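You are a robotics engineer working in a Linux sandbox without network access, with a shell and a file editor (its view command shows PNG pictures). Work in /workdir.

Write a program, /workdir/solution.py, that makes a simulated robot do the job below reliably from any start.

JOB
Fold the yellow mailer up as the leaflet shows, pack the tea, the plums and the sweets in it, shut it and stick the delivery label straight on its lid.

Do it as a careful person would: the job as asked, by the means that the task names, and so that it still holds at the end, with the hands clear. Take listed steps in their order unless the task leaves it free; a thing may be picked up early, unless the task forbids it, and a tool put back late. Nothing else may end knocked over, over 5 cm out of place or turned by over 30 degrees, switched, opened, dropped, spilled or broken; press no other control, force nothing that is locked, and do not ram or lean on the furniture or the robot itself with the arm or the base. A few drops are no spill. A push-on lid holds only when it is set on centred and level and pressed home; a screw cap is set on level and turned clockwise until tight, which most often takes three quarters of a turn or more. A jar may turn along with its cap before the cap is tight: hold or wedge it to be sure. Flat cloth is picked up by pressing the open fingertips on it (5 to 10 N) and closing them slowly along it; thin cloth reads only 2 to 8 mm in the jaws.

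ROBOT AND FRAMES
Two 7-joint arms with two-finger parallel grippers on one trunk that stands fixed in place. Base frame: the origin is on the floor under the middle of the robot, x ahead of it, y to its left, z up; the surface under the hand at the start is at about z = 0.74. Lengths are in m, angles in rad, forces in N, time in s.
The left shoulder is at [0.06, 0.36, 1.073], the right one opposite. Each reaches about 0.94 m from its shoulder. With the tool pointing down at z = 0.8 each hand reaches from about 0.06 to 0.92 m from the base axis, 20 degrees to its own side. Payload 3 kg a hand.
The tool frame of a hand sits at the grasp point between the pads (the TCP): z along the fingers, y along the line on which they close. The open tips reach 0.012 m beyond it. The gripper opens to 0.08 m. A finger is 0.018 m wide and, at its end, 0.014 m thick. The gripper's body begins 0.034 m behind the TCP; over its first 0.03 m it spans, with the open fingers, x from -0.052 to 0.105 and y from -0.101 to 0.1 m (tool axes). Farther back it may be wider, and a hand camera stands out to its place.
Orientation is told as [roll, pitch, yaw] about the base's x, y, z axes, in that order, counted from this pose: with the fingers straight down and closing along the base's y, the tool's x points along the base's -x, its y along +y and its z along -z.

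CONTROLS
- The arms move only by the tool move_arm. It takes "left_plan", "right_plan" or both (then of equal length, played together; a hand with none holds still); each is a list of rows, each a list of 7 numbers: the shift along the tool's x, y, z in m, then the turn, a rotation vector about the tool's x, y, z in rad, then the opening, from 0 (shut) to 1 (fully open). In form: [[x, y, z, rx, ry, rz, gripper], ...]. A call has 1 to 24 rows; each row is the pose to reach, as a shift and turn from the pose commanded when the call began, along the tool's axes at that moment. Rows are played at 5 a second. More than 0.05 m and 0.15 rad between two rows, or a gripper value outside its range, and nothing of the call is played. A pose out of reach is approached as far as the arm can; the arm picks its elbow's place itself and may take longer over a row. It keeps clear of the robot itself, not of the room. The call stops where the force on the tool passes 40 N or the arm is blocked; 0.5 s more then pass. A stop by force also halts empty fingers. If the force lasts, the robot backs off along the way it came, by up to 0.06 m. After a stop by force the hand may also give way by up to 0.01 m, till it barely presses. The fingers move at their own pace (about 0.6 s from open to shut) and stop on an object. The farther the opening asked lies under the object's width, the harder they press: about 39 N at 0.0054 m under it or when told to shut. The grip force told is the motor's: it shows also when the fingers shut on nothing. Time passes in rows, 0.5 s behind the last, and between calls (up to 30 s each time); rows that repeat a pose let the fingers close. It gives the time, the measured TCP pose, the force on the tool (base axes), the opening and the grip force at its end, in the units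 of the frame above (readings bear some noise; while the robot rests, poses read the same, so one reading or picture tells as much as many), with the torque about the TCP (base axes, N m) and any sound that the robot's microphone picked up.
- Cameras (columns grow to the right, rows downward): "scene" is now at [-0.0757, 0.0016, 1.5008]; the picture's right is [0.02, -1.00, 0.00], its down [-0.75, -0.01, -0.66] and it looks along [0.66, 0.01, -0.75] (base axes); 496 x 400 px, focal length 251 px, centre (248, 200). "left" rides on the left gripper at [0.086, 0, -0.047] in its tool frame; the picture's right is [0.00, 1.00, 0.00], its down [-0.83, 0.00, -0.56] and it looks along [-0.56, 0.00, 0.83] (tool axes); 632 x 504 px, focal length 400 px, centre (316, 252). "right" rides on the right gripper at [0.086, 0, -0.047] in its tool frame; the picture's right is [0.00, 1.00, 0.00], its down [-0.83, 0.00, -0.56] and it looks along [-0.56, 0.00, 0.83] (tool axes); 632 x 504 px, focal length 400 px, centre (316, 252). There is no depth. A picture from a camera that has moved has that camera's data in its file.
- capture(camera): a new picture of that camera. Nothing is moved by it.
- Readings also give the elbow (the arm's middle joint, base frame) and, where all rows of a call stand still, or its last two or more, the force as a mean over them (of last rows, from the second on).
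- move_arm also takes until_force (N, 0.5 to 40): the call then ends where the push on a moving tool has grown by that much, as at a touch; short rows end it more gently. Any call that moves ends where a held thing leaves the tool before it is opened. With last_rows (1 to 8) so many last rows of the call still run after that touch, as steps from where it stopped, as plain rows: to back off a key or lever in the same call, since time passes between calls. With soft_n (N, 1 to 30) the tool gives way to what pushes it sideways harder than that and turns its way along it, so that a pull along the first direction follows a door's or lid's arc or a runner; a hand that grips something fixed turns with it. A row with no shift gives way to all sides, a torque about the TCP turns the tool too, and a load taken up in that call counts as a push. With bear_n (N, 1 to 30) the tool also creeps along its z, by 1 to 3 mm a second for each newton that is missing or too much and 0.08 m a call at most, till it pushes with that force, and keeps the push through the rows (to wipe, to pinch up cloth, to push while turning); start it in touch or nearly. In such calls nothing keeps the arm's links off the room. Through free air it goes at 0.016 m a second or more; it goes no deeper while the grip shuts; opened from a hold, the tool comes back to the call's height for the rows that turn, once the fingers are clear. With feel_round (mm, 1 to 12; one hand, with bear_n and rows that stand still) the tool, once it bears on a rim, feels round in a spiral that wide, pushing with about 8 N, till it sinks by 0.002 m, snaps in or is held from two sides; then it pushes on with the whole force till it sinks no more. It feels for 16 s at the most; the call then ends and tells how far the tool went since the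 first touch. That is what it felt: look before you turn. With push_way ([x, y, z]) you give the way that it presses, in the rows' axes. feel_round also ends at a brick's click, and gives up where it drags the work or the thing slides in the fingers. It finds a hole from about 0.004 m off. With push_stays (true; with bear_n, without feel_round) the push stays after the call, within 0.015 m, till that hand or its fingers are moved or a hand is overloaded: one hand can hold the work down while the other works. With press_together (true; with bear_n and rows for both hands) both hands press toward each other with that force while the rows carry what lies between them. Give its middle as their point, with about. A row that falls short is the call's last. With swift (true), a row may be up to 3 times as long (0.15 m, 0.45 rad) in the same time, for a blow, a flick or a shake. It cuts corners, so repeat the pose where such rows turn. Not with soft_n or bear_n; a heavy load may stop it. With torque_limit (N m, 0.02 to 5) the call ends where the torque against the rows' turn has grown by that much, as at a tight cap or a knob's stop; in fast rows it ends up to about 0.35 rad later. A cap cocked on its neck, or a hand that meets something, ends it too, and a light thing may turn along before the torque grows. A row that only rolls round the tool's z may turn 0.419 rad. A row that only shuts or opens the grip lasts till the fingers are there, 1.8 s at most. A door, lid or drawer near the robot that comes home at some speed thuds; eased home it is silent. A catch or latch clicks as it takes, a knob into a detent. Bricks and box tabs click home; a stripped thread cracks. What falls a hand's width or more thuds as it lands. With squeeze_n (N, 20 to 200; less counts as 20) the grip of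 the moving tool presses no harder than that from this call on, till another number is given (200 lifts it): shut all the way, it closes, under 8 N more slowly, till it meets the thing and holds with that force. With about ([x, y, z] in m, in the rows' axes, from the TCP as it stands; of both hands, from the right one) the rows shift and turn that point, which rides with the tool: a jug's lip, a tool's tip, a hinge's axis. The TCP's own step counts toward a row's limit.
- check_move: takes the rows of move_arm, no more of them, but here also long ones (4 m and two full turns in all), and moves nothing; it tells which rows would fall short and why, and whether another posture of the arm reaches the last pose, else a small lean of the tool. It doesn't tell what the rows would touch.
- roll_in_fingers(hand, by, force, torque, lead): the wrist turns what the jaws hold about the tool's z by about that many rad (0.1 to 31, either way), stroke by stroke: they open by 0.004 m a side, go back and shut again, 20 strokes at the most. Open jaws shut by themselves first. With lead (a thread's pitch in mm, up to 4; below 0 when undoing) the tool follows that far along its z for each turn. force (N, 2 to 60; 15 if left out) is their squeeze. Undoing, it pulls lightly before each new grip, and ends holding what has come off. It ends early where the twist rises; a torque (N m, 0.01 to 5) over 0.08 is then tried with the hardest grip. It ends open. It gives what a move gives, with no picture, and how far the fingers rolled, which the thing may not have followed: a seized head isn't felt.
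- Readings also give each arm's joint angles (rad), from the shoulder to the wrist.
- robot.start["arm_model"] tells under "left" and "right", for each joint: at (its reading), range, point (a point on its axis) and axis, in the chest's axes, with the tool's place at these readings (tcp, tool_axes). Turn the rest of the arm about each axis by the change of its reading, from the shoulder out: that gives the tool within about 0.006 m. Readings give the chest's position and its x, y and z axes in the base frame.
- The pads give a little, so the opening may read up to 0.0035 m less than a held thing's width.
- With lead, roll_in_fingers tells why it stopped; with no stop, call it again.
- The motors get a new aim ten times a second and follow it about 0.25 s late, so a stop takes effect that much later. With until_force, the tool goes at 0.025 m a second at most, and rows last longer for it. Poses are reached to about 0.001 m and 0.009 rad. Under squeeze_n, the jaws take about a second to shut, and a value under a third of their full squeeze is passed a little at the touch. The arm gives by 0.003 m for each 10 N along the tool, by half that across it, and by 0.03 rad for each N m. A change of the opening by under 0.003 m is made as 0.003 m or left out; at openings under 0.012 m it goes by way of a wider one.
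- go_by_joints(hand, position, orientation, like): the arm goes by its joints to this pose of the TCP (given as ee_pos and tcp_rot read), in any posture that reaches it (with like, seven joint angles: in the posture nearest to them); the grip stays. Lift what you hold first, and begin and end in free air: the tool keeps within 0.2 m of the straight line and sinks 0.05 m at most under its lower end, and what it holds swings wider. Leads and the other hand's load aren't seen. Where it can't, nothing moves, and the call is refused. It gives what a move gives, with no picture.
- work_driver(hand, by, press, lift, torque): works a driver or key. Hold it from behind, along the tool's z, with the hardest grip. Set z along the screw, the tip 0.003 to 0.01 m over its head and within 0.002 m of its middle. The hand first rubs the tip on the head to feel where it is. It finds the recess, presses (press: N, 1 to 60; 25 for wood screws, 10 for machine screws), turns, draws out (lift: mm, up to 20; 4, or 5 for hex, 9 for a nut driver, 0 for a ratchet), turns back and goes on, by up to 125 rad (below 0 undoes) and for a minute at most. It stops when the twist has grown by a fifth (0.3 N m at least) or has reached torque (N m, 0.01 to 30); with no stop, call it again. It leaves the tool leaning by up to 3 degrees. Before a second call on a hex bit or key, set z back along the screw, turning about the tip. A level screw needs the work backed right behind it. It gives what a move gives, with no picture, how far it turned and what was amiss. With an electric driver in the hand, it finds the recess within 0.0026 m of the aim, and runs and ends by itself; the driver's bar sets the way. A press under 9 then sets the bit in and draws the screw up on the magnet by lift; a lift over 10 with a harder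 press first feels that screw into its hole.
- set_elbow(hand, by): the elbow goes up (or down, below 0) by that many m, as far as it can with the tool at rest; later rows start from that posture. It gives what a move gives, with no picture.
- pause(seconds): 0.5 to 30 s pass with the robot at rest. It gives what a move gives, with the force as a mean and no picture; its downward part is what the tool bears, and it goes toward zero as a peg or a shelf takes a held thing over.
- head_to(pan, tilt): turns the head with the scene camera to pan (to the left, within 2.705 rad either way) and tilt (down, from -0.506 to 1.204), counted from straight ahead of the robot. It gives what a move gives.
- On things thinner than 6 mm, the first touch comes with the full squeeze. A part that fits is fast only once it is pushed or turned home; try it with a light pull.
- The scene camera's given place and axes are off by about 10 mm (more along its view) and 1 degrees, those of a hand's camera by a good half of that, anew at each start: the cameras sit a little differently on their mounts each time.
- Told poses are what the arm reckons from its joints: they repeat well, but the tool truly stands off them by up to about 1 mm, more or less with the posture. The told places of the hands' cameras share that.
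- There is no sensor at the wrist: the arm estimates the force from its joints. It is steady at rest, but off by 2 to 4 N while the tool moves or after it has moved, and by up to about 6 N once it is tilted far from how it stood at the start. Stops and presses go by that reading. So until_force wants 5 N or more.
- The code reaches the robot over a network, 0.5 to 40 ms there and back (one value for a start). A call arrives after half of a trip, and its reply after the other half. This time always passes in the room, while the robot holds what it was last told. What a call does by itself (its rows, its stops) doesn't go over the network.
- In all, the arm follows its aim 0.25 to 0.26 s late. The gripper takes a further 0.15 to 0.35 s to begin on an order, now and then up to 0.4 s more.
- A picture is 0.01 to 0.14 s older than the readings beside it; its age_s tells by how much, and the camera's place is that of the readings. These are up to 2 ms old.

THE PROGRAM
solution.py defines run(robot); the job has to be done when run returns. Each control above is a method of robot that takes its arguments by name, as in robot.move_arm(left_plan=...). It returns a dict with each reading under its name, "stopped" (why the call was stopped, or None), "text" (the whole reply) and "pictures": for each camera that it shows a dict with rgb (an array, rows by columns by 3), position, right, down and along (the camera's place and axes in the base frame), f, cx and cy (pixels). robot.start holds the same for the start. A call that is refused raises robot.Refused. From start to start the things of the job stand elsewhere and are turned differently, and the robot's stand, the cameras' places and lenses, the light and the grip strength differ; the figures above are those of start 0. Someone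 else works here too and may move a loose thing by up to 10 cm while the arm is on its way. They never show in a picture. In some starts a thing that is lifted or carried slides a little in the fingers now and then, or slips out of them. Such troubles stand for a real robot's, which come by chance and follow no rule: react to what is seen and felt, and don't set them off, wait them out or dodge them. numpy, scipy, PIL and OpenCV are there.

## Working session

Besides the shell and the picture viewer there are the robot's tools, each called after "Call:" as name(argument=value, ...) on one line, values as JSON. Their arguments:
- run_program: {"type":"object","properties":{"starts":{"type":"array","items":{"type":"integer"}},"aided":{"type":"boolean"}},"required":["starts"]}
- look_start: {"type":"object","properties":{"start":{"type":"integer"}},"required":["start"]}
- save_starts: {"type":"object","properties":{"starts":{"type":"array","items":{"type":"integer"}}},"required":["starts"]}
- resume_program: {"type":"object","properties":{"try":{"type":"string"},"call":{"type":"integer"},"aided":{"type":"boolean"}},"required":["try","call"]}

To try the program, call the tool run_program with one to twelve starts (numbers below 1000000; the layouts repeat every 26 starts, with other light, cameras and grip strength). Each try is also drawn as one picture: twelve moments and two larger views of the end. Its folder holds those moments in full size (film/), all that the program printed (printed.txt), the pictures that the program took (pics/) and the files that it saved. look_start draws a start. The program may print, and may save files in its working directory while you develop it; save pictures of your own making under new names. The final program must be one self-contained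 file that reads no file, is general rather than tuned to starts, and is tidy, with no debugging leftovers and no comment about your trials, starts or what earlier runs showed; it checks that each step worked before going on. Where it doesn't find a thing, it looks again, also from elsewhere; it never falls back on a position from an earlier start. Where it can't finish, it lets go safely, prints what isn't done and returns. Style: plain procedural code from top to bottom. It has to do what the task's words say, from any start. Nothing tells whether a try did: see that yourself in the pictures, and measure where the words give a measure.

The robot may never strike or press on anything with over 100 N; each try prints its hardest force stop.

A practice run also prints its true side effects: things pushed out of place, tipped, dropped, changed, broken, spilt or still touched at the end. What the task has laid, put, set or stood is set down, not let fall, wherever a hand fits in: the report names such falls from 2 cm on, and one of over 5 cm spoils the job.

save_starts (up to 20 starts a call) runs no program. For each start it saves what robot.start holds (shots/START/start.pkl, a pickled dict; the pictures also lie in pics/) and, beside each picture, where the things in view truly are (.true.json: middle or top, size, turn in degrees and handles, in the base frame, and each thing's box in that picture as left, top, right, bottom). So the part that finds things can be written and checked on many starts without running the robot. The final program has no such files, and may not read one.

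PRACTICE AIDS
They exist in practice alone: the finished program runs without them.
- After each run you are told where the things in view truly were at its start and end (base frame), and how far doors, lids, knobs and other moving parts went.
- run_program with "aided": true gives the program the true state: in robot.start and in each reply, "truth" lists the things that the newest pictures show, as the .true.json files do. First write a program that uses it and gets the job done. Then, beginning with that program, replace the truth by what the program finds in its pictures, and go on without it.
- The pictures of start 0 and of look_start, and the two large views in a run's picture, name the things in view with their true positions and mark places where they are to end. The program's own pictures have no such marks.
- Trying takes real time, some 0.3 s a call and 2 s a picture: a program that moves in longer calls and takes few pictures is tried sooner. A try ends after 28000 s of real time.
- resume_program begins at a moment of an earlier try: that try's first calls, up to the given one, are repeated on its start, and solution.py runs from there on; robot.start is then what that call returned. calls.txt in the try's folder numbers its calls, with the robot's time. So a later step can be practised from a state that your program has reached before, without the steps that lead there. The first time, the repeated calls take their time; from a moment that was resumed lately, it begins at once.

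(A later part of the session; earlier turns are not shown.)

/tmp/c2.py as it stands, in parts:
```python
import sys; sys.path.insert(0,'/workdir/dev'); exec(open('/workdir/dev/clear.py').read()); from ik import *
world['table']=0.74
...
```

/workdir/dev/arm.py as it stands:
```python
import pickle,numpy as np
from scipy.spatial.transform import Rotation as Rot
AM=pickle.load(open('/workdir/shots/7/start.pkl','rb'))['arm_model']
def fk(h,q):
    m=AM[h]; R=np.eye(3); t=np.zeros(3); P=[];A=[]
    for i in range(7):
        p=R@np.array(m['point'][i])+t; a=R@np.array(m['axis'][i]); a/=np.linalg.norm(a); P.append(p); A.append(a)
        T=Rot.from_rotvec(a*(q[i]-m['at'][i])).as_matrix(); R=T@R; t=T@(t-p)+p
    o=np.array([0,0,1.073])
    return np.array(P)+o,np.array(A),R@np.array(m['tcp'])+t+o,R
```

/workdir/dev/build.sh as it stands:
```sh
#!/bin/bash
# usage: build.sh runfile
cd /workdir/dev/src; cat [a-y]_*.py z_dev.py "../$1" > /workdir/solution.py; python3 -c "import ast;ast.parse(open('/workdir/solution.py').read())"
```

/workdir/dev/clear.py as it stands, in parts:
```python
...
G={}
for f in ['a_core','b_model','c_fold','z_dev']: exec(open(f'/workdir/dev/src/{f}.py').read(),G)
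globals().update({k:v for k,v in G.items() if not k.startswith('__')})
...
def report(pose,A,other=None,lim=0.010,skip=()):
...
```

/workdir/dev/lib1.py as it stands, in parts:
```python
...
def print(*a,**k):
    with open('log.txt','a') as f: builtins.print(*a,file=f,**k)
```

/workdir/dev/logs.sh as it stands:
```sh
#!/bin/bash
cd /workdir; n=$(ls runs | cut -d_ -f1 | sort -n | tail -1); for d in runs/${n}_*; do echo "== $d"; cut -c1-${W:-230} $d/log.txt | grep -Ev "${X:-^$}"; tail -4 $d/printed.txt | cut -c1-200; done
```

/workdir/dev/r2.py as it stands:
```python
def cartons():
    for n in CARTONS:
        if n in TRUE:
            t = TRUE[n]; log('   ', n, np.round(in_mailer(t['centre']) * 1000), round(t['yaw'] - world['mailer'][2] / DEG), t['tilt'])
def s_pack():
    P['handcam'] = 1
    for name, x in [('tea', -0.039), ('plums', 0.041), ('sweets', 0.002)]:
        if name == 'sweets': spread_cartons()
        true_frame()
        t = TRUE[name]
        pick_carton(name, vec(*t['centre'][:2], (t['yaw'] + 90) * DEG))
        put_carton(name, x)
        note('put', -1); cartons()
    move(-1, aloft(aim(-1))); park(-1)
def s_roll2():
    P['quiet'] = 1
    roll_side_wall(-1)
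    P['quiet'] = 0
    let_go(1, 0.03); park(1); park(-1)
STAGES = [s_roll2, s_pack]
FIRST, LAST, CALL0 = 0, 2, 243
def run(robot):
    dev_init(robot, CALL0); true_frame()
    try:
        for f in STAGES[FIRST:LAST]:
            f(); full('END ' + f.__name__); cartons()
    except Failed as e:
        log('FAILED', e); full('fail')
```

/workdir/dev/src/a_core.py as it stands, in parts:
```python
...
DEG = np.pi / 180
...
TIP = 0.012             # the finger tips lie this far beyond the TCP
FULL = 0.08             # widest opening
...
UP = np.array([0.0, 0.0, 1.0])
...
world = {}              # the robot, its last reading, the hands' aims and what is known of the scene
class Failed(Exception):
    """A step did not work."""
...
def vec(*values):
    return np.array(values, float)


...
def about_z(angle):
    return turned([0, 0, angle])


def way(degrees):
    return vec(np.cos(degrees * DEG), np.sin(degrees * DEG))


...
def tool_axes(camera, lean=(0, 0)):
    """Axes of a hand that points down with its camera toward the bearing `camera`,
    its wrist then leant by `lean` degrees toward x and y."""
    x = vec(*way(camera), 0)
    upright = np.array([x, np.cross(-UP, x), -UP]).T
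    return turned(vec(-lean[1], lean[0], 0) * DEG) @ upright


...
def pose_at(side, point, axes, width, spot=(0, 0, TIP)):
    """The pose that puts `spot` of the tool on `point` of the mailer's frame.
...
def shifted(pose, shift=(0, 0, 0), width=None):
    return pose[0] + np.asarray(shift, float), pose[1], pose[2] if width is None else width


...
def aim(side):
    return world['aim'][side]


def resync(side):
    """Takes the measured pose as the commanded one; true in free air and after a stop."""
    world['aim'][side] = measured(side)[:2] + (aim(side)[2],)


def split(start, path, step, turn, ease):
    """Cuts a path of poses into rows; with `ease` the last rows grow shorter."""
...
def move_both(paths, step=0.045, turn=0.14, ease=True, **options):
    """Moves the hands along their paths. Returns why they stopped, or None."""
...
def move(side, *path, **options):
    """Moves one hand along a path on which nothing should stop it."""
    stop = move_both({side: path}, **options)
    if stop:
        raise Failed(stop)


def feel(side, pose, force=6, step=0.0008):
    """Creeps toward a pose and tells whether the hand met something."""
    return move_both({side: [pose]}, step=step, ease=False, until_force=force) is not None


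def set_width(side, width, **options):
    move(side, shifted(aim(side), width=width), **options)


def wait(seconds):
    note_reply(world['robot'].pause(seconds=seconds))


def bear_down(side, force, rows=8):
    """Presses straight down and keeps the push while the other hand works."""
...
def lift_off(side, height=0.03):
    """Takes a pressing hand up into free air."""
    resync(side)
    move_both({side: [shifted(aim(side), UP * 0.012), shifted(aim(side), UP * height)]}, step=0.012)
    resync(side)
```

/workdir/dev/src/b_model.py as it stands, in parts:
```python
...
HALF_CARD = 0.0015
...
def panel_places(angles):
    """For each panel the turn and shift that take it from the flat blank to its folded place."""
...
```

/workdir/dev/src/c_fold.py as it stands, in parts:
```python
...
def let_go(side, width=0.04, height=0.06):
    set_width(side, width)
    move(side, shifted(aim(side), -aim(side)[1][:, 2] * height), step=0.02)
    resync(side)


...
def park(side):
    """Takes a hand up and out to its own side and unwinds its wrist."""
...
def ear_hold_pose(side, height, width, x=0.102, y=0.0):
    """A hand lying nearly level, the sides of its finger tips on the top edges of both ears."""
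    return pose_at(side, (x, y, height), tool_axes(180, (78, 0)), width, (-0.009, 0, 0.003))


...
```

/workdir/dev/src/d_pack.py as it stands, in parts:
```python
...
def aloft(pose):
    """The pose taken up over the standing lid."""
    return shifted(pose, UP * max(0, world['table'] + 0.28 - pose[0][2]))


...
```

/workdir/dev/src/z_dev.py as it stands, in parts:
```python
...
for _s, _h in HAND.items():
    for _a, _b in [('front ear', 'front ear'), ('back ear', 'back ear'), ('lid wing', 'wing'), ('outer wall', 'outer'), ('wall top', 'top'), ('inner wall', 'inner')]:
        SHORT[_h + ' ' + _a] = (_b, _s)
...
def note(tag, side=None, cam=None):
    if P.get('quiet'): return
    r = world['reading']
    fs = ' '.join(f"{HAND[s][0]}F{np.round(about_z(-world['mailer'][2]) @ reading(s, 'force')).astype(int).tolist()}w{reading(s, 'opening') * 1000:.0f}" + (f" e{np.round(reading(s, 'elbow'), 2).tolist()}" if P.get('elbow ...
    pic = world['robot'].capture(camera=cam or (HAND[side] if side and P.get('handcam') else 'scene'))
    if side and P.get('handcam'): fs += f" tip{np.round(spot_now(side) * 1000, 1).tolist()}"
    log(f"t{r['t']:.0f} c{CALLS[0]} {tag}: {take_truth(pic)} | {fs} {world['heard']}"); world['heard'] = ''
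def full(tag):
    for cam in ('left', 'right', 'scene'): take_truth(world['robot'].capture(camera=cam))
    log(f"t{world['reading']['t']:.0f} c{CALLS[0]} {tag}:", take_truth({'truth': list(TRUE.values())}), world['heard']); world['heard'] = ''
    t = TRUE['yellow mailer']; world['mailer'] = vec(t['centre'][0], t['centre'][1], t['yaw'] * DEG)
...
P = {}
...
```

Call:
resume_program(try="060_start7", call=243, aided=true)

```text
start 7: the program ran to its end; ended at 568 s after 88 calls; force stops 0; side effects: none; picture: runs/063_start7/film.png
truly, at the start (base frame, m): yellow mailer middle [0.483, -0.07, 0.741], turned -92.0 degrees; tea middle [0.6, 0.191, 0.752], turned 150.0 degrees; yellow mailer inside top [0.487, -0.07, 0.743], turned -92.0 degrees; plums middle [0.604, 0.305, 0.751], turned 93.0 degrees; sweets middle [0.434, 0.243, 0.749], turned 127.0 degrees; delivery label middle [0.54, -0.504, 0.815], turned -68.0 degrees; yellow mailer right lid wing middle [0.654, -0.186, 0.741], turned to 0.0 degrees (shut 90.0, open 0.0); yellow mailer right back ear middle [0.565, -0.193, 0.741], turned to 0.0 degrees (shut 90.0, open 0.0); yellow mailer lid middle [0.657, -0.076, 0.741], turned to -0.0 degrees (shut 90.0, open 0.0); yellow mailer back wall middle [0.571, -0.073, 0.741], turned to -0.0 degrees (shut 90.0, open 0.0); yellow mailer right outer wall middle [0.478, -0.199, 0.741], turned to -0.0 degrees (shut 90.0, open 0.0); yellow mailer tuck flap middle [0.74, -0.08, 0.741], turned to -0.0 degrees (shut 90.0, open 0.0); yellow mailer right inner wall middle [0.475, -0.266, 0.741], turned to 0.0 degrees (shut 90.0, open 0.0); yellow mailer left inner wall middle [0.491, 0.126, 0.741], turned to 0.0 degrees (shut 90.0, open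 0.0); yellow mailer left lid wing middle [0.662, 0.033, 0.741], turned to 0.0 degrees (shut 90.0, open 0.0); yellow mailer left wall top middle [0.489, 0.093, 0.741], turned to 0.0 degrees (shut 90.0, open 0.0)
truly, at the end (base frame, m): yellow mailer middle [0.482, -0.104, 0.741], turned -91.0 degrees; tea middle [0.487, -0.043, 0.755], turned -91.0 degrees; yellow mailer inside top [0.486, -0.104, 0.743], turned -91.0 degrees; plums middle [0.486, -0.166, 0.754], turned 93.0 degrees; sweets middle [0.486, -0.105, 0.752], turned 89.0 degrees; delivery label middle [0.54, -0.504, 0.815], turned -68.0 degrees; label feeder middle [0.58, -0.488, 0.777], turned -68.0 degrees; yellow mailer right lid wing middle [0.539, -0.214, 0.859], turned to 0.1 degrees (shut 90.0, open 0.0); yellow mailer right wall top middle [0.481, -0.199, 0.803], turned to 76.4 degrees (shut 90.0, open 0.0); yellow mailer right outer wall middle [0.481, -0.202, 0.772], turned to 89.7 degrees (shut 90.0, open 0.0); yellow mailer right inner wall middle [0.481, -0.195, 0.774], turned to 102.8 degrees (shut 90.0, open 0.0); yellow mailer right back ear middle [0.513, -0.2, 0.771], turned to 89.5 degrees (shut 90.0, open 0.0); yellow mailer left lid wing middle [0.542, 0.005, 0.859], turned to 1.3 degrees (shut 90.0, open 0.0); yellow mailer left wall top middle [0.483, -0.009, 0.803], turned to 82.5 degrees (shut 90.0, open 0.0); yellow mailer left outer wall middle [0.484, -0.005, 0.772], turned to 89.6 degrees (shut 90.0, open 0.0); yellow mailer tuck flap middle [0.542, -0.105, 0.941], turned to -0.0 degrees (shut 90.0, open 0.0)
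truly, parts that move: yellow mailer right lid wing turns from 90 (shut) to 0 (open) degrees: 0 at the start, 0 to 0.1 on the way, 0.1 at the end; yellow mailer right back ear turns from 90 (shut) to 0 (open) degrees: 0 at the start, 0 to 89.5 on the way, 89.5 at the end; yellow mailer lid turns from 90 (shut) to 0 (open) degrees: -0 at the start, -0.1 to -0 on the way, -0.1 at the end; yellow mailer back wall turns from 90 (shut) to 0 (open) degrees: -0 at the start, -0 to 89.3 on the way, 89.3 at the end; yellow mailer right outer wall turns from 90 (shut) to 0 (open) degrees: -0 at the start, -0 to 89.7 on the way, 89.7 at the end; yellow mailer tuck flap turns from 90 (shut) to 0 (open) degrees: -0 at the start, -0 to -0 on the way, -0 at the end; yellow mailer right inner wall turns from 90 (shut) to 0 (open) degrees: 0 at the start, 0 to 102.8 on the way, 102.8 at the end; yellow mailer left inner wall turns from 90 (shut) to 0 (open) degrees: 0 at the start, 0 to 139.5 on the way, 96.8 at the end
```

```bash
cd /workdir && dev/logs.sh
```

```text
== runs/063_start7
   STOP 251 stopped in row 2 (left hand): the held thing left the tool; the commanded pose is now the measured one
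   STOP 255 stopped in row 3 (left hand): the held thing left the tool; the commanded pose is now the measured one
t482 c280 END s_roll2: M[0.482, -0.102, 0.741]y-91t0 Rfe=90 Rtop=76 Rinn=103 front=88 Rout=90 Linn=97 Ltop=82 Lfe=90 Lout=90 Rbe=90 click, click
    tea [-295.  113.   12.] 241 0
    plums [-409.  115.   11.] 184 0
    sweets [-344.  -54.    9.] 218 0
t489 c285 gripped tea: M[0.482, -0.102, 0.741]y-91t0 Lbe=90 Ltop=82 Linn=97 Rtop=76 Rout=90 Rinn=103 back=89 | lF[0, 1, 1]w42 rF[-1, 1, -1]w30 tip[300.8, 116.0, 16.6] 
t501 c290 down tea True: M[0.482, -0.102, 0.741]y-91t0 Linn=97 Lout=90 Ltop=82 Lbe=90 front=89 back=89 Rinn=103 Rtop=76 | lF[0, -1, 0]w42 rF[0, 0, -1]w30 tip[38.5, -2.6, 21.9] 
t505 c293 put: M[0.482, -0.102, 0.741]y-91t0 Ltop=82 front=89 Linn=97 Lfe=90 Lout=90 Lbe=90 back=89 | lF[0, 0, -2]w49 rF[-1, 1, -2]w30 tip[39.5, -24.6, 120.6] 
    tea [-38.   3.  15.] 0 0
    plums [-409.  115.   11.] 184 0
    sweets [-344.  -54.    9.] 218 0
t513 c298 gripped plums: M[0.482, -0.102, 0.741]y-91t0 Rtop=76 Rout=90 Rinn=103 Lbe=90 Ltop=82 Linn=97 back=89 | lF[0, -1, 1]w39 rF[-2, 0, -3]w30 tip[408.3, 108.9, 13.6] 
t524 c303 down plums True: M[0.482, -0.102, 0.741]y-91t0 Rinn=103 Rout=90 Rtop=76 front=89 back=89 Linn=97 Ltop=82 Lbe=90 | lF[0, -1, 1]w39 rF[0, 0, -2]w30 tip[-41.4, -1.5, 19.0] 
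t528 c306 put: M[0.482, -0.102, 0.741]y-91t0 Rtop=76 Rinn=103 front=89 Rfe=90 Rout=90 back=89 Ltop=82 | lF[1, 0, -2]w44 rF[0, 0, -2]w30 tip[-41.4, -24.7, 120.1] 
    tea [-38.   3.  15.] 0 0
    plums [41.  5. 14.] 180 0
    sweets [-344.  -54.    9.] 218 0
t537 c311 spread: M[0.482, -0.103, 0.741]y-91t0 front=89 back=89 Rinn=103 Linn=97 Rout=90 Rtop=76 Ltop=82 Lbe=90 | lF[-1, -1, 0]w44 rF[0, 0, -1]w30 tip[-2.0, -2.2, 20.3] 
t547 c317 gripped sweets: M[0.482, -0.103, 0.741]y-91t0 Rtop=76 Rout=90 Ltop=82 Linn=97 Rinn=103 Lbe=90 front=89 | lF[1, -1, 0]w39 rF[-1, 0, -2]w30 tip[341.4, -59.4, 9.8] 
t558 c322 down sweets True: M[0.482, -0.104, 0.741]y-91t0 front=89 back=89 Rinn=103 Linn=97 Rout=90 Rtop=76 Ltop=82 Lbe=90 | lF[0, -1, 0]w39 rF[0, 0, 0]w30 tip[-2.8, -2.1, 18.5] 
t561 c325 put: M[0.482, -0.104, 0.741]y-91t0 front=89 Rtop=76 Ltop=82 back=89 Rinn=103 Linn=97 Rfe=90 | lF[0, 1, -2]w45 rF[0, 0, 0]w30 tip[-1.8, -24.7, 119.5] 
    tea [-60.   4.  15.] 0 0
    plums [63.  5. 14.] 184 0
    sweets [ 2.  4. 12.] 180 0
t568 c331 END s_pack: M[0.482, -0.104, 0.741]y-91t0 Rfe=90 Rtop=76 Rinn=103 front=89 Rout=90 Linn=97 Ltop=82 Lfe=90 Lout=90 Rbe=90 Lbe=90 back=89 
    tea [-61.   4.  15.] 0 0
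    plums [62.  5. 14.] 184 0
    sweets [ 1.  4. 12.] 180 0
```

```bash
cd /workdir; cat > dev/src/e_shut.py <<'EOF'


# ---------------------------------------------------------------- shutting

def hold_ridge(side):
    """Bears on the top of a finished side wall, clear of the lid."""
    move(side, pose_at(side, (0.24, -0.05, 0.13), tool_axes(-90, (40, 0)), 0.06), ear_hold_pose(side, 0.10, 0.06, 0.2, -0.012),
         ear_hold_pose(side, 0.076, 0.06, 0.15, -0.012))
    resync(side)
    move(side, ear_hold_pose(side, 0.072, 0.06, y=-0.012), step=0.015)
    if not feel(side, ear_hold_pose(side, 0.055, 0.06, y=-0.012), step=0.001):
        raise Failed('the side wall was not felt')
    bear_down(side, 24)


def leave_ridge(side):
    lift_off(side, 0.025)
    move(side, ear_hold_pose(side, 0.11, 0.06, 0.2, -0.012))


def wing_pose(side, wing):
    """A level hand whose front finger has carried the lid wing round to `wing`; the rear finger backs the lid at the end."""
    lid = np.interp(wing, [-20, 0, 20, 50, 90], [0, 3, 10, 8, 0])
    axes, shift = panel_places({'back': 89, 'lid': lid, ('wing', 1): wing})['wing', 1]
    point = axes @ vec(0.0875 + np.interp(wing, [110, 160], [0.04, 0.034]), 0.168, 0) + shift
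    width = max(0.0625 - point[1] + np.interp(wing, [110, 150], [0.012, 0]), 0.04 * (wing < 110))
    return pose_at(side, point, tool_axes(180, (82, 0)), width,
                   (0, -width / 2 - 0.014 * np.clip(3 * way(wing)[0], 0, 1), TIP))


def fold_wing(side):
    path = [wing_pose(side, wing) for wing in [-20, *range(0, 161, 10), P.get('wing', 168)]]
    out = about_z(world['mailer'][2]) @ vec(side * 0.06, 0, 0)
    move(side, shifted(path[0], out + UP * 0.02), shifted(path[0], out / 2))
    resync(side)
    move(side, *path[:5], step=0.01)
    note('wing 30', side)
    move(side, *path[5:11], step=0.01)
    note('wing 90', side)
    move(side, *path[11:], path[-1], step=0.01)
    note('wing over', side)
    wait(2)
    move(side, *path[-2:7:-1], shifted(path[8], out), step=0.02)
    note('wing rest', side)


def tuck_point(lid, tuck, radius, face=HALF_CARD):
    axes, shift = panel_places({'back': 89, 'lid': lid, 'tuck': tuck})['tuck']
    return axes @ vec(0.01, 0.230 + radius, face) + shift


def pinched_tuck(side, lid, tuck, width=0.0, radius=0.033):
    return pose_at(side, tuck_point(lid, tuck, radius), tool_axes(0, (0, 1 - lid - tuck)), width)


def crease_tuck(side):
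    """Pinches the tuck flap from above and bends it forward."""
    move(side, aloft(aim(side)), pinched_tuck(side, 0, 0, 0.04, 0.12), pinched_tuck(side, 0, 0, 0.04, 0.07))
    resync(side)
    move(side, pinched_tuck(side, 0, 0, 0.04), step=0.012)
    set_width(side, 0, squeeze_n=60)
    note('tuck pinched', side)
    move(side, *[pinched_tuck(side, -min(10, tuck / 3), tuck) for tuck in range(5, 41, 5)], ease=False)
    note('tuck 40', side)
    move(side, *[pinched_tuck(side, -10, tuck) for tuck in range(45, 81, 5)], ease=False)
    note('tuck 80', side)
    wait(3)
    move(side, *[pinched_tuck(side, lid, tuck) for lid, tuck in [(-7, 70), (-3, 56), (0, 42)]], ease=False)
    let_go(side, 0.04, 0.045)
    note('tuck rest', side)


def tucking_pose(side, lid, tuck, radius):
    """The front pad lies on the outside of the tuck flap and the rear finger hangs over the lid."""
    lean = np.interp(lid + tuck, [60, 120, 170], [-35, -25, 0])
    return pose_at(side, tuck_point(lid, tuck, radius, 0), tool_axes(0, (0, lean)), FULL, (0, FULL / 2, TIP))


def lid_pose(side, lid, radius, width=FULL):
    """The rear finger's tip on the lid, `radius` from its hinge."""
    axes, shift = panel_places({'back': 89, 'lid': lid})['lid']
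    return pose_at(side, axes @ vec(0.01, 0.118 + radius, 0) + shift, tool_axes(0), width, (0, -width / 2, TIP))


TUCKING = [(0, 20, 0.045), (0, 42, 0.045), (8, 58, 0.044), (16, 76, 0.042), (26, 92, 0.04), (38, 104, 0.038), (50, 112, 0.036),
           (60, 114, 0.034), (69, 110, 0.032)]


def shut_lid(side):
    path = [tucking_pose(side, *state) for state in TUCKING]
    move(side, shifted(path[0], UP * 0.03), path[0])
    resync(side)
    for index in range(1, len(path), 2):
        move(side, *path[index:index + 2], step=0.007, ease=False)
        note('tucking %s' % (TUCKING[index + 1],), side)
    move(side, lid_pose(side, 72, 0.05), lid_pose(side, 74, 0.08), step=0.007, ease=False)
    note('on lid', side)
    move(side, lid_pose(side, 84, 0.09), step=0.004, ease=False)
    note('84', side)
    feel(side, lid_pose(side, 96, 0.095), force=15, step=0.0015)
    note('home', side)
    wait(5)
    lift_off(side, 0.06)
    note('shut', side)
EOF
sed -i "s/for f in \['a_core','b_model','c_fold','z_dev'\]/for f in ['a_core','b_model','c_fold','d_pack','e_shut','z_dev']/" dev/clear.py; cat /tmp/c2.py | head -30; cat dev/ik.py | head -40; cat > /tmp/c4.py <<'EOF'
exec(open('/workdir/dev/clear.py').read())
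A={'back':89,'front':89}
for s in (1,-1): A.update({('back ear',s):90,('front ear',s):90,('outer',s):90,('top',s):85,('inner',s):95})
C=ear_hold_pose(-1,0.064,0.06,y=-0.012)
print('hold',report(C,A,None,0.008))
for w in (-20,0,30,60,90,110,130,150,168):
    B=dict(A); B['lid']=np.interp(w,[-20,0,20,50,90],[0,3,10,8,0]); B['wing',1]=max(w,0)
    p=wing_pose(1,w); print(w,round(p[2],3),report(p,B,C,0.008))
A['wing',1]=A['wing',-1]=92
print('hold',report(C,A,None,0.008))
for l,t in [(0,0),(-10,40),(-10,80)]:
    print(l,t,report(pinched_tuck(1,l,t,0.003),{**A,'lid':l,'tuck':t},C,0.01))
for l,t,r in TUCKING:
    print(l,t,report(tucking_pose(1,l,t,r),{**A,'lid':l,'tuck':max(t,42)},C,0.012))
for l,t,r in [(72,103,0.05),(74,102,0.08),(90,90,0.095)]:
    print(l,t,report(lid_pose(1,l,r),{**A,'lid':l,'tuck':t},C,0.012))
EOF
python3 /tmp/c4.py
```

```text
import sys; sys.path.insert(0,'/workdir/dev'); exec(open('/workdir/dev/clear.py').read()); from ik import *
world['table']=0.74
def show(tag,side,pose):
    q,mg,e,P=ik(side,pose); print(f'{tag:14s}',np.round(q,2),'margin %.2f j%d'%(mg.min(),mg.argmin()+1),'err %.3f'%e,'elbow',P[3].round(2),'wrist',P[5].round(2))
for x,y in [(0.334,-0.03),(0.334,0.07),(0.384,0.07),(0.484,0.07)]:
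    world['mailer']=vec(x,y,-90*DEG); print(x,y)
    show('hold back',-1,pose_at(-1,(0.05,0.072,0),tool_axes(-90,(0,35)),0.05))
    show('lift .07',1,pose_at(1,(0.07,-0.115,-0.013),tool_axes(0,(8,-22)),0.08,(0,0.04,TIP)))
    show('lift 0',1,pose_at(1,(0.0,-0.115,-0.013),tool_axes(0,(0,-22)),0.08,(0,0.04,TIP)))
    show('base',-1,pose_at(-1,(0.072,-0.034,0),tool_axes(-90,(10,-17)),0.05))
    show('flap',-1,pose_at(-1,(0.18,0,0),tool_axes(0,(18,0)),0.05))
    show('B',-1,ear_hold_pose(-1,0.06,0.05))
import numpy as np
from scipy.optimize import least_squares
from scipy.spatial.transform import Rotation as Rot
import sys; sys.path.insert(0,'/workdir/dev')
from arm import fk, AM
def ik(side,pose,q0=None,swivel=0.0):
    """elbow-up IK (swivel>0: elbow outward). returns q, margin to limits, err"""
    h='right' if side>0 else 'left'; m=AM[h]; T0=np.array(m['tool_axes']).T; rg=np.array(m['range'])
    def f(q):
        P,A,t,R=fk(h,q); S,E,W=P[1],P[3],P[5]
        n=np.cross([0,0,1],W-S); n/=np.linalg.norm(n)
        return np.r_[(t-pose[0])*5,Rot.from_matrix(R@T0@pose[1].T).as_rotvec(),0.05*((E-S)@n+side*swivel)]
    best=None
    for j7 in ([0,-1.8,1.8] if q0 is None else [None]):
        q=np.array([side*0.7,-0.2,0,2.3,0,1.0,j7]) if q0 is None else q0
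        r=least_squares(f,np.clip(q,rg[:,0]+1e-3,rg[:,1]-1e-3),bounds=(rg[:,0],rg[:,1]),max_nfev=40)
        if best is None or r.cost<best.cost-1e-9: best=r
        if best.cost<1e-8: break
    q=best.x; mg=np.minimum(q-rg[:,0],rg[:,1]-q)
    return q,mg,np.linalg.norm(best.fun[:6]),fk(h,q)[0]
hold body/Lwin 0; f+/front 2; f+/Lfe 2; f+/Lout -0; f+/Ltop -1; f+/Linn 1; f-/Lbe 2; f-/Lout -0; f-/Ltop -0; f-/Linn 1
-20 0.04 
0 0.04 f-/Rwin -0
30 0.041 f-/Rwin -0
60 0.054 f-/Rwin -0
90 0.055 f-/Rwin -1
110 0.053 f-/Rwin 0
130 0.038 f+/lid 7; f-/Rwin -0
150 0.021 cam/tuck 8; f+/lid 1; f+/Rwin 6; f-/Rwin 0
168 0.011 cam/tuck 5; f+/lid 1; f+/Rwin 4; f-/lid 7; f-/Rwin 0
hold f+/front 2; f+/Lfe 2; f+/Lout -0; f+/Ltop -1; f+/Linn 1; f-/Lbe 2; f-/Lwin 1; f-/Lout -0; f-/Ltop -0; f-/Linn 1
0 0 f+/tuck 0; f-/tuck 0
-10 40 f+/tuck 0; f-/tuck 0
-10 80 f+/tuck 0; f-/tuck 0
0 20 f+/tuck 3
0 42 f+/tuck -1
8 58 f+/tuck -1
16 76 f+/tuck -1
26 92 f+/tuck 0
38 104 f+/tuck 0
50 112 f+/tuck 0
60 114 body/lid 11; body/tuck 11; f+/lid 11; f+/tuck 0; f-/lid 8
69 110 f+/front 8; f+/lid 7; f+/tuck 0; f-/lid 1
72 103 f-/lid 1
74 102 f-/lid 1
90 90 f-/lid 1
```

```bash
cd /workdir && python3 - <<'EOF'
s=open('dev/src/e_shut.py').read()
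a=s.index('def hold_ridge'); b=s.index('def wing_pose')
s=s[:a]+'''def ridge_pose(side, x, height):
    """A level hand with the lower edges of its finger tips at `x` and `height`."""
    return pose_at(side, (x, -0.012, height), tool_axes(180, (85, 0)), 0.06, (-0.009, 0, TIP))


def hold_ridge(side):
    """Bears on the top of a finished side wall, clear of the lid."""
    move(side, pose_at(side, (0.24, -0.05, 0.13), tool_axes(-90, (40, 0)), 0.06), ridge_pose(side, 0.2, 0.10), ridge_pose(side, 0.14, 0.075))
    resync(side)
    move(side, ridge_pose(side, 0.0935, 0.071), step=0.015)
    if not feel(side, ridge_pose(side, 0.0935, 0.055), step=0.001):
        raise Failed('the side wall was not felt')
    bear_down(side, 24)


def leave_ridge(side):
    resync(side)
    move_both({side: [ridge_pose(side, 0.095, 0.072)]}, step=0.006)
    resync(side)
    move(side, ridge_pose(side, 0.13, 0.08), ridge_pose(side, 0.2, 0.11))


'''+s[b:]
s=s.replace("tool_axes(180, (82, 0)), width,","tool_axes(180, (85, 0)), width,")
open('dev/src/e_shut.py','w').write(s)
s=open('/tmp/c4.py').read()
s=s.replace("C=ear_hold_pose(-1,0.064,0.06,y=-0.012)","C=ridge_pose(-1,0.0935,0.064)")
s+='''
import sys; sys.path.insert(0,'/workdir/dev'); from ik import *
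world['table']=0.74
def show(tag,side,pose):
    q,mg,e,P=ik(side,pose); print(f'{tag:10s}',np.round(q,2),'margin %.2f j%d'%(mg.min(),mg.argmin()+1),'err %.3f'%e,'elbow',P[3].round(2),'wrist',P[5].round(2))
for x,y in [(0.48,-0.10),(0.48,0.08)]:
    world['mailer']=vec(x,y,-90*DEG); print(x,y)
    for s in (1,-1):
        show('C',s,ridge_pose(s,0.0935,0.064)); show('wing',s,wing_pose(s,0)); show('tuck',s,pinched_tuck(s,-10,80)); show('tucking',s,tucking_pose(s,0,20,0.045))
'''
open('/tmp/c4.py','w').write(s)
EOF
python3 /tmp/c4.py | grep -v tuck\ 0
```

```text
hold body/Lwin 4; f+/front 2; f+/Lfe 3; f+/Lout 1; f+/Ltop -0; f+/Linn 1; f-/Lbe 4; f-/Lout 1; f-/Ltop -0; f-/Linn 1
-20 0.04 
0 0.04 f-/Rwin -0
30 0.041 f-/Rwin -0
60 0.054 f-/Rwin 0
90 0.055 f-/Rwin -1
110 0.053 f-/Rwin 0
130 0.038 f+/lid 7; f-/Rwin 0
150 0.021 f+/lid 1; f+/Rwin 6; f-/Rwin 0
168 0.011 f+/lid 1; f+/Rwin 4; f-/lid 7; f-/Rwin 0
hold f+/front 2; f+/Lfe 3; f+/Lout 1; f+/Ltop -0; f+/Linn 1; f-/Lbe 4; f-/Lwin 4; f-/Lout 1; f-/Ltop -0; f-/Linn 1
0 20 f+/tuck 3
0 42 f+/tuck -1
8 58 f+/tuck -1
16 76 f+/tuck -1
72 103 f-/lid 1
74 102 f-/lid 1
90 90 f-/lid 1
0.48 -0.1
C          [-0.11  0.62  0.    2.36  1.45  1.5   0.17] margin 0.68 j4 err 0.000 elbow [ 0.31 -0.39  1.28] wrist [ 0.45 -0.4   0.92]
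wing       [-0.16  0.66  0.    2.08  1.39  1.55  0.4 ] margin 0.96 j4 err 0.000 elbow [ 0.32 -0.4   1.27] wrist [ 0.54 -0.44  0.95]
tuck       [ 0.64  0.1   0.    2.56 -2.3   0.84  1.19] margin 0.48 j4 err 0.000 elbow [ 0.15 -0.29  1.38] wrist [ 0.35 -0.14  1.08]
tucking    [ 0.42  0.01  0.    2.43 -1.05  0.27 -0.18] margin 0.61 j4 err 0.000 elbow [ 0.14 -0.32  1.39] wrist [ 0.42 -0.2   1.15]
C          [0.25 0.66 0.13 2.27 1.88 1.34 0.18] margin 0.77 j4 err 0.000 elbow [0.31 0.29 1.27] wrist [0.45 0.2  0.92]
wing       [0.2  0.68 0.06 2.05 1.74 1.36 0.41] margin 0.99 j4 err 0.000 elbow [0.32 0.3  1.27] wrist [0.54 0.24 0.95]
tuck       [ 0.93  0.41  0.01  2.11 -1.88  0.91  0.93] margin 0.93 j4 err 0.000 elbow [0.18 0.2  1.33] wrist [ 0.35 -0.04  1.07]
tucking    [ 0.64  0.32  0.15  1.98 -0.93  0.58 -0.07] margin 1.05 j4 err 0.000 elbow [0.19 0.25 1.35] wrist [ 0.43 -0.    1.16]
0.48 0.08
C          [0.34 0.64 0.   2.3  1.88 1.42 0.2 ] margin 0.74 j4 err 0.000 elbow [ 0.3  -0.28  1.28] wrist [ 0.45 -0.22  0.92]
wing       [0.21 0.67 0.   2.07 1.73 1.41 0.41] margin 0.97 j4 err 0.000 elbow [ 0.31 -0.31  1.27] wrist [ 0.54 -0.26  0.95]
tuck       [ 0.92  0.37  0.    2.16 -1.91  0.9   0.96] margin 0.87 j4 err 0.000 elbow [ 0.18 -0.21  1.34] wrist [0.35 0.02 1.07]
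tucking    [ 0.75  0.27  0.    2.05 -0.89  0.53 -0.1 ] margin 0.99 j4 err 0.000 elbow [ 0.18 -0.25  1.35] wrist [ 0.43 -0.02  1.15]
C          [-0.06  0.61 -0.    2.36  1.5   1.49  0.17] margin 0.68 j4 err 0.000 elbow [0.31 0.37 1.28] wrist [0.45 0.38 0.92]
wing       [-0.12  0.65 -0.    2.09  1.43  1.54  0.39] margin 0.95 j4 err 0.000 elbow [0.32 0.39 1.27] wrist [0.54 0.42 0.95]
tuck       [ 0.48  0.13  0.2   2.52 -2.25  0.87  1.15] margin 0.51 j4 err 0.000 elbow [0.16 0.29 1.38] wrist [0.35 0.13 1.08]
tucking    [ 0.4   0.03  0.07  2.39 -1.04  0.31 -0.16] margin 0.64 j4 err 0.000 elbow [0.14 0.32 1.39] wrist [0.42 0.18 1.15]
```

```bash
cd /workdir && python3 - <<'EOF'
s=open('dev/r2.py').read()
s=s.replace("STAGES = [s_roll2, s_pack]\nFIRST, LAST, CALL0 = 0, 2, 243","""def s_wing1():
    hold_ridge(-1); note('held')
    move(1, pose_at(1, (0.24, 0.0, 0.15), tool_axes(-90, (40, 0)), 0.04))
    fold_wing(1)
def s_wing2():
    move(1, ridge_pose(1, 0.2, 0.11)); leave_ridge(-1)
    hold_ridge(1); note('held')
    fold_wing(-1)
def s_tuck():
    move(-1, pose_at(-1, (0.24, 0.0, 0.15), tool_axes(-90, (40, 0)), 0.04), pose_at(-1, (0.24, 0.0, 0.24), tool_axes(0), 0.04))
    crease_tuck(-1)
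def s_shut():
    shut_lid(-1)
    leave_ridge(1); park(-1)
STAGES = [s_roll2, s_pack, s_wing1, s_wing2, s_tuck, s_shut]
FIRST, LAST, CALL0 = 2, 6, 331""").replace("full('END ' + f.__name__); cartons()","full('END ' + f.__name__)")
open('dev/r2.py','w').write(s)
EOF
dev/build.sh r2.py
```

```text
(no output)
```

Call:
resume_program(try="063_start7", call=331, aided=true)

```text
start 7: the program ran to its end; ended at 682 s after 86 calls; force stops 0; side effects: none; picture: runs/064_start7/film.png
truly, at the start (base frame, m): yellow mailer middle [0.483, -0.07, 0.741], turned -92.0 degrees; tea middle [0.6, 0.191, 0.752], turned 150.0 degrees; yellow mailer inside top [0.487, -0.07, 0.743], turned -92.0 degrees; plums middle [0.604, 0.305, 0.751], turned 93.0 degrees; sweets middle [0.434, 0.243, 0.749], turned 127.0 degrees; delivery label middle [0.54, -0.504, 0.815], turned -68.0 degrees; yellow mailer right lid wing middle [0.654, -0.186, 0.741], turned to 0.0 degrees (shut 90.0, open 0.0); yellow mailer right back ear middle [0.565, -0.193, 0.741], turned to 0.0 degrees (shut 90.0, open 0.0); yellow mailer lid middle [0.657, -0.076, 0.741], turned to -0.0 degrees (shut 90.0, open 0.0); yellow mailer back wall middle [0.571, -0.073, 0.741], turned to -0.0 degrees (shut 90.0, open 0.0); yellow mailer right outer wall middle [0.478, -0.199, 0.741], turned to -0.0 degrees (shut 90.0, open 0.0); yellow mailer tuck flap middle [0.74, -0.08, 0.741], turned to -0.0 degrees (shut 90.0, open 0.0); yellow mailer right inner wall middle [0.475, -0.266, 0.741], turned to 0.0 degrees (shut 90.0, open 0.0); yellow mailer left inner wall middle [0.491, 0.126, 0.741], turned to 0.0 degrees (shut 90.0, open 0.0); yellow mailer left lid wing middle [0.662,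 0.033, 0.741], turned to 0.0 degrees (shut 90.0, open 0.0); yellow mailer left wall top middle [0.489, 0.093, 0.741], turned to 0.0 degrees (shut 90.0, open 0.0)
truly, at the end (base frame, m): yellow mailer middle [0.453, -0.088, 0.741], turned -77.0 degrees; yellow mailer right wall top middle [0.474, -0.181, 0.803], turned to 77.2 degrees (shut 90.0, open 0.0); yellow mailer right lid wing middle [0.467, -0.172, 0.797], turned to 94.7 degrees (shut 90.0, open 0.0); yellow mailer right outer wall middle [0.475, -0.184, 0.772], turned to 89.7 degrees (shut 90.0, open 0.0); yellow mailer right inner wall middle [0.473, -0.177, 0.774], turned to 102.0 degrees (shut 90.0, open 0.0); label feeder middle [0.58, -0.488, 0.777], turned -68.0 degrees; yellow mailer lid middle [0.455, -0.087, 0.818], turned to 72.4 degrees (shut 90.0, open 0.0); yellow mailer tuck flap middle [0.401, -0.1, 0.807], turned to 101.7 degrees (shut 90.0, open 0.0); yellow mailer front wall middle [0.396, -0.101, 0.772], turned to 88.8 degrees (shut 90.0, open 0.0); yellow mailer back wall middle [0.508, -0.075, 0.772], turned to 91.2 degrees (shut 90.0, open 0.0); yellow mailer left wall top middle [0.432, 0.005, 0.802], turned to 91.5 degrees (shut 90.0, open 0.0); yellow mailer left outer wall middle [0.431, 0.008, 0.772], turned to 89.6 degrees (shut 90.0, open 0.0); yellow mailer left lid wing middle [0.43, -0.007, 0.797], turned to 97.5 degrees (shut 90.0, open 0.0); yellow mailer left front ear middle [0.4, -0.002, 0.771], turned to 89.5 degrees (shut 90.0, open 0.0)
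truly, parts that move: yellow mailer right lid wing turns from 90 (shut) to 0 (open) degrees: 0 at the start, 0 to 167 on the way, 94.7 at the end; yellow mailer right back ear turns from 90 (shut) to 0 (open) degrees: 0 at the start, 0 to 90.1 on the way, 89.5 at the end; yellow mailer lid turns from 90 (shut) to 0 (open) degrees: -0 at the start, -7.5 to 73 on the way, 72.4 at the end; yellow mailer back wall turns from 90 (shut) to 0 (open) degrees: -0 at the start, -0 to 91.2 on the way, 91.2 at the end; yellow mailer right outer wall turns from 90 (shut) to 0 (open) degrees: -0 at the start, -0 to 90.5 on the way, 89.7 at the end; yellow mailer tuck flap turns from 90 (shut) to 0 (open) degrees: -0 at the start, -0 to 113.7 on the way, 101.7 at the end; yellow mailer right inner wall turns from 90 (shut) to 0 (open) degrees: 0 at the start, 0 to 102.8 on the way, 102 at the end; yellow mailer left inner wall turns from 90 (shut) to 0 (open) degrees: 0 at the start, 0 to 139.5 on the way, 87.9 at the end
```

```bash
cd /workdir && dev/logs.sh | sed -E 's/ [LR](fe|be|out|inn|top)=-?[0-9]+//g'
```

```text
== runs/064_start7
t577 c338 held: M[0.482, -0.104, 0.741]y-91t0 front=89 back=89 | lF[-2, -1, 24]w60 rF[0, -1, -1]w30 
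t586 c342 wing 30: M[0.482, -0.104, 0.741]y-91t0 Rwin=27 | lF[-2, 0, 24]w60 rF[0, 6, 1]w42 
t588 c344 wing 90: M[0.482, -0.104, 0.742]y-91t0 Rwin=88 | lF[-2, 0, 24]w60 rF[1, 6, -1]w53 
t591 c346 wing over: M[0.482, -0.104, 0.741]y-91t0 Rwin=167 lid=-2 | lF[-2, 0, 24]w60 rF[-1, 2, 1]w11 
t597 c349 wing rest: M[0.482, -0.104, 0.741]y-91t0 Rwin=95 front=89 | lF[-2, 0, 24]w60 rF[-2, 4, 0]w56 
t597 c352 END s_wing1: M[0.482, -0.104, 0.741]y-91t0 Rwin=95 front=89 back=89 lid=-2 
t613 c361 held: M[0.482, -0.103, 0.741]y-91t0 Rwin=95 front=89 back=89 | lF[1, 0, -3]w60 rF[5, 5, 25]w60 
t617 c364 wing 30: M[0.482, -0.103, 0.741]y-91t0 Lwin=27 Rwin=95 front=89 | lF[-1, 4, -1]w40 rF[3, 3, 25]w60 
t619 c366 wing 90: M[0.477, -0.101, 0.742]y-89t0 Lwin=99 Rwin=95 | lF[-4, 2, -3]w54 rF[4, 3, 24]w60 
t622 c368 wing over: M[0.478, -0.101, 0.741]y-89t0 Lwin=172 lid=-5 Rwin=95 back=89 | lF[-2, -3, -4]w11 rF[4, 3, 24]w60 
t628 c371 wing rest: M[0.478, -0.101, 0.741]y-89t0 Rwin=95 Lwin=98 front=89 | lF[0, 0, -4]w56 rF[5, 3, 24]w60 
t628 c374 END s_wing2: M[0.478, -0.101, 0.741]y-89t0 Rwin=95 Lwin=98 front=89 back=89 lid=-5 
t639 c380 tuck pinched: M[0.478, -0.1, 0.741]y-89t0 Rwin=95 front=89 Lwin=98 back=89 | lF[-2, -1, 0]w3 rF[4, 3, 23]w60 
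t641 c382 tuck 40: M[0.478, -0.1, 0.741]y-89t0 tuck=37 Rwin=95 lid=-8 Lwin=98 front=90 back=88 | lF[0, -3, 2]w3 rF[5, 3, 24]w60 
t644 c384 tuck 80: M[0.478, -0.1, 0.741]y-89t0 tuck=79 lid=-8 Rwin=95 Lwin=98 front=90 back=87 | lF[2, -1, 2]w3 rF[4, 3, 22]w60 
t651 c389 tuck rest: M[0.478, -0.1, 0.741]y-89t0 tuck=42 Rwin=95 front=90 back=88 Lwin=98 | lF[0, 2, -4]w40 rF[4, 4, 23]w60 
t651 c392 END s_tuck: M[0.478, -0.1, 0.741]y-89t0 Rwin=95 Lwin=98 front=90 back=88 tuck=42 
t655 c395 tucking (8, 58, 0.044): M[0.478, -0.1, 0.741]y-89t0 tuck=61 Rwin=95 lid=11 front=90 back=91 | lF[2, 2, 0]w80 rF[4, 3, 23]w60 
t658 c397 tucking (26, 92, 0.04): M[0.478, -0.1, 0.741]y-89t0 Rwin=95 tuck=86 lid=29 Lwin=98 front=90 | lF[-1, -2, 5]w80 rF[4, 3, 23]w60 
t660 c399 tucking (50, 112, 0.036): M[0.478, -0.1, 0.741]y-89t0 Rwin=95 lid=51 tuck=112 Lwin=98 | lF[0, -6, 4]w80 rF[4, 2, 22]w60 
t662 c401 tucking (69, 110, 0.032): M[0.478, -0.1, 0.741]y-89t0 lid=57 Rwin=95 tuck=114 Lwin=98 front=90 | lF[-3, -2, 14]w80 rF[5, 2, 25]w60 
t664 c403 on lid: M[0.456, -0.09, 0.741]y-78t0 tuck=104 Rwin=95 lid=64 front=89 Lwin=97 | lF[-3, 4, 1]w80 rF[2, 5, 22]w60 
t665 c405 84: M[0.453, -0.089, 0.742]y-77t0 tuck=102 Rwin=95 lid=73 front=89 Lwin=97 | lF[-3, 8, 9]w80 rF[3, 6, 25]w60 
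t667 c407 home: M[0.453, -0.089, 0.741]y-77t0 tuck=102 Rwin=95 lid=73 front=89 Lwin=98 | lF[-2, -3, 3]w80 rF[2, 4, 26]w60 
t675 c410 shut: M[0.453, -0.089, 0.742]y-77t0 Rwin=95 lid=72 tuck=102 front=89 Lwin=98 | lF[0, -1, 0]w80 rF[1, 4, 24]w60 
t682 c417 END s_shut: M[0.453, -0.088, 0.741]y-77t0 Rwin=95 Lwin=98 front=89 back=91 lid=72 tuck=102 
```

```bash
cd /workdir && python3 - <<'EOF'
from PIL import Image
import glob
fs=sorted(glob.glob('runs/064_start7/pics/*scene.png'),key=lambda f:int(f.split('/')[-1].split('_')[0]))
print([f.split('/')[-1] for f in fs])
def crop(f,box,s=3):
    im=Image.open(f).convert('RGB'); im=im.crop(box); return im.resize((im.width*s,im.height*s),Image.LANCZOS).point(lambda v:int(255*(v/255)**0.7))
W=Image.new('RGB',(1440,720))
for i,f in enumerate(fs[-8:]): W.paste(crop(f,(195,115,315,235)),(360*(i%4),360*(i//4)))
W.save('m2.png')
EOF
```

```text
['377_scene.png', '378_scene.png', '384_scene.png', '388_scene.png', '390_scene.png', '392_scene.png', '395_scene.png', '398_scene.png', '407_scene.png', '410_scene.png', '412_scene.png', '414_scene.png', '417_scene.png', '420_scene.png', '426_scene.png', '428_scene.png', '430_scene.png', '435_scene.png', '438_scene.png', '441_scene.png', '443_scene.png', '445_scene.png', '447_scene.png', '449_scene.png', '451_scene.png', '453_scene.png', '456_scene.png', '463_scene.png']
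```

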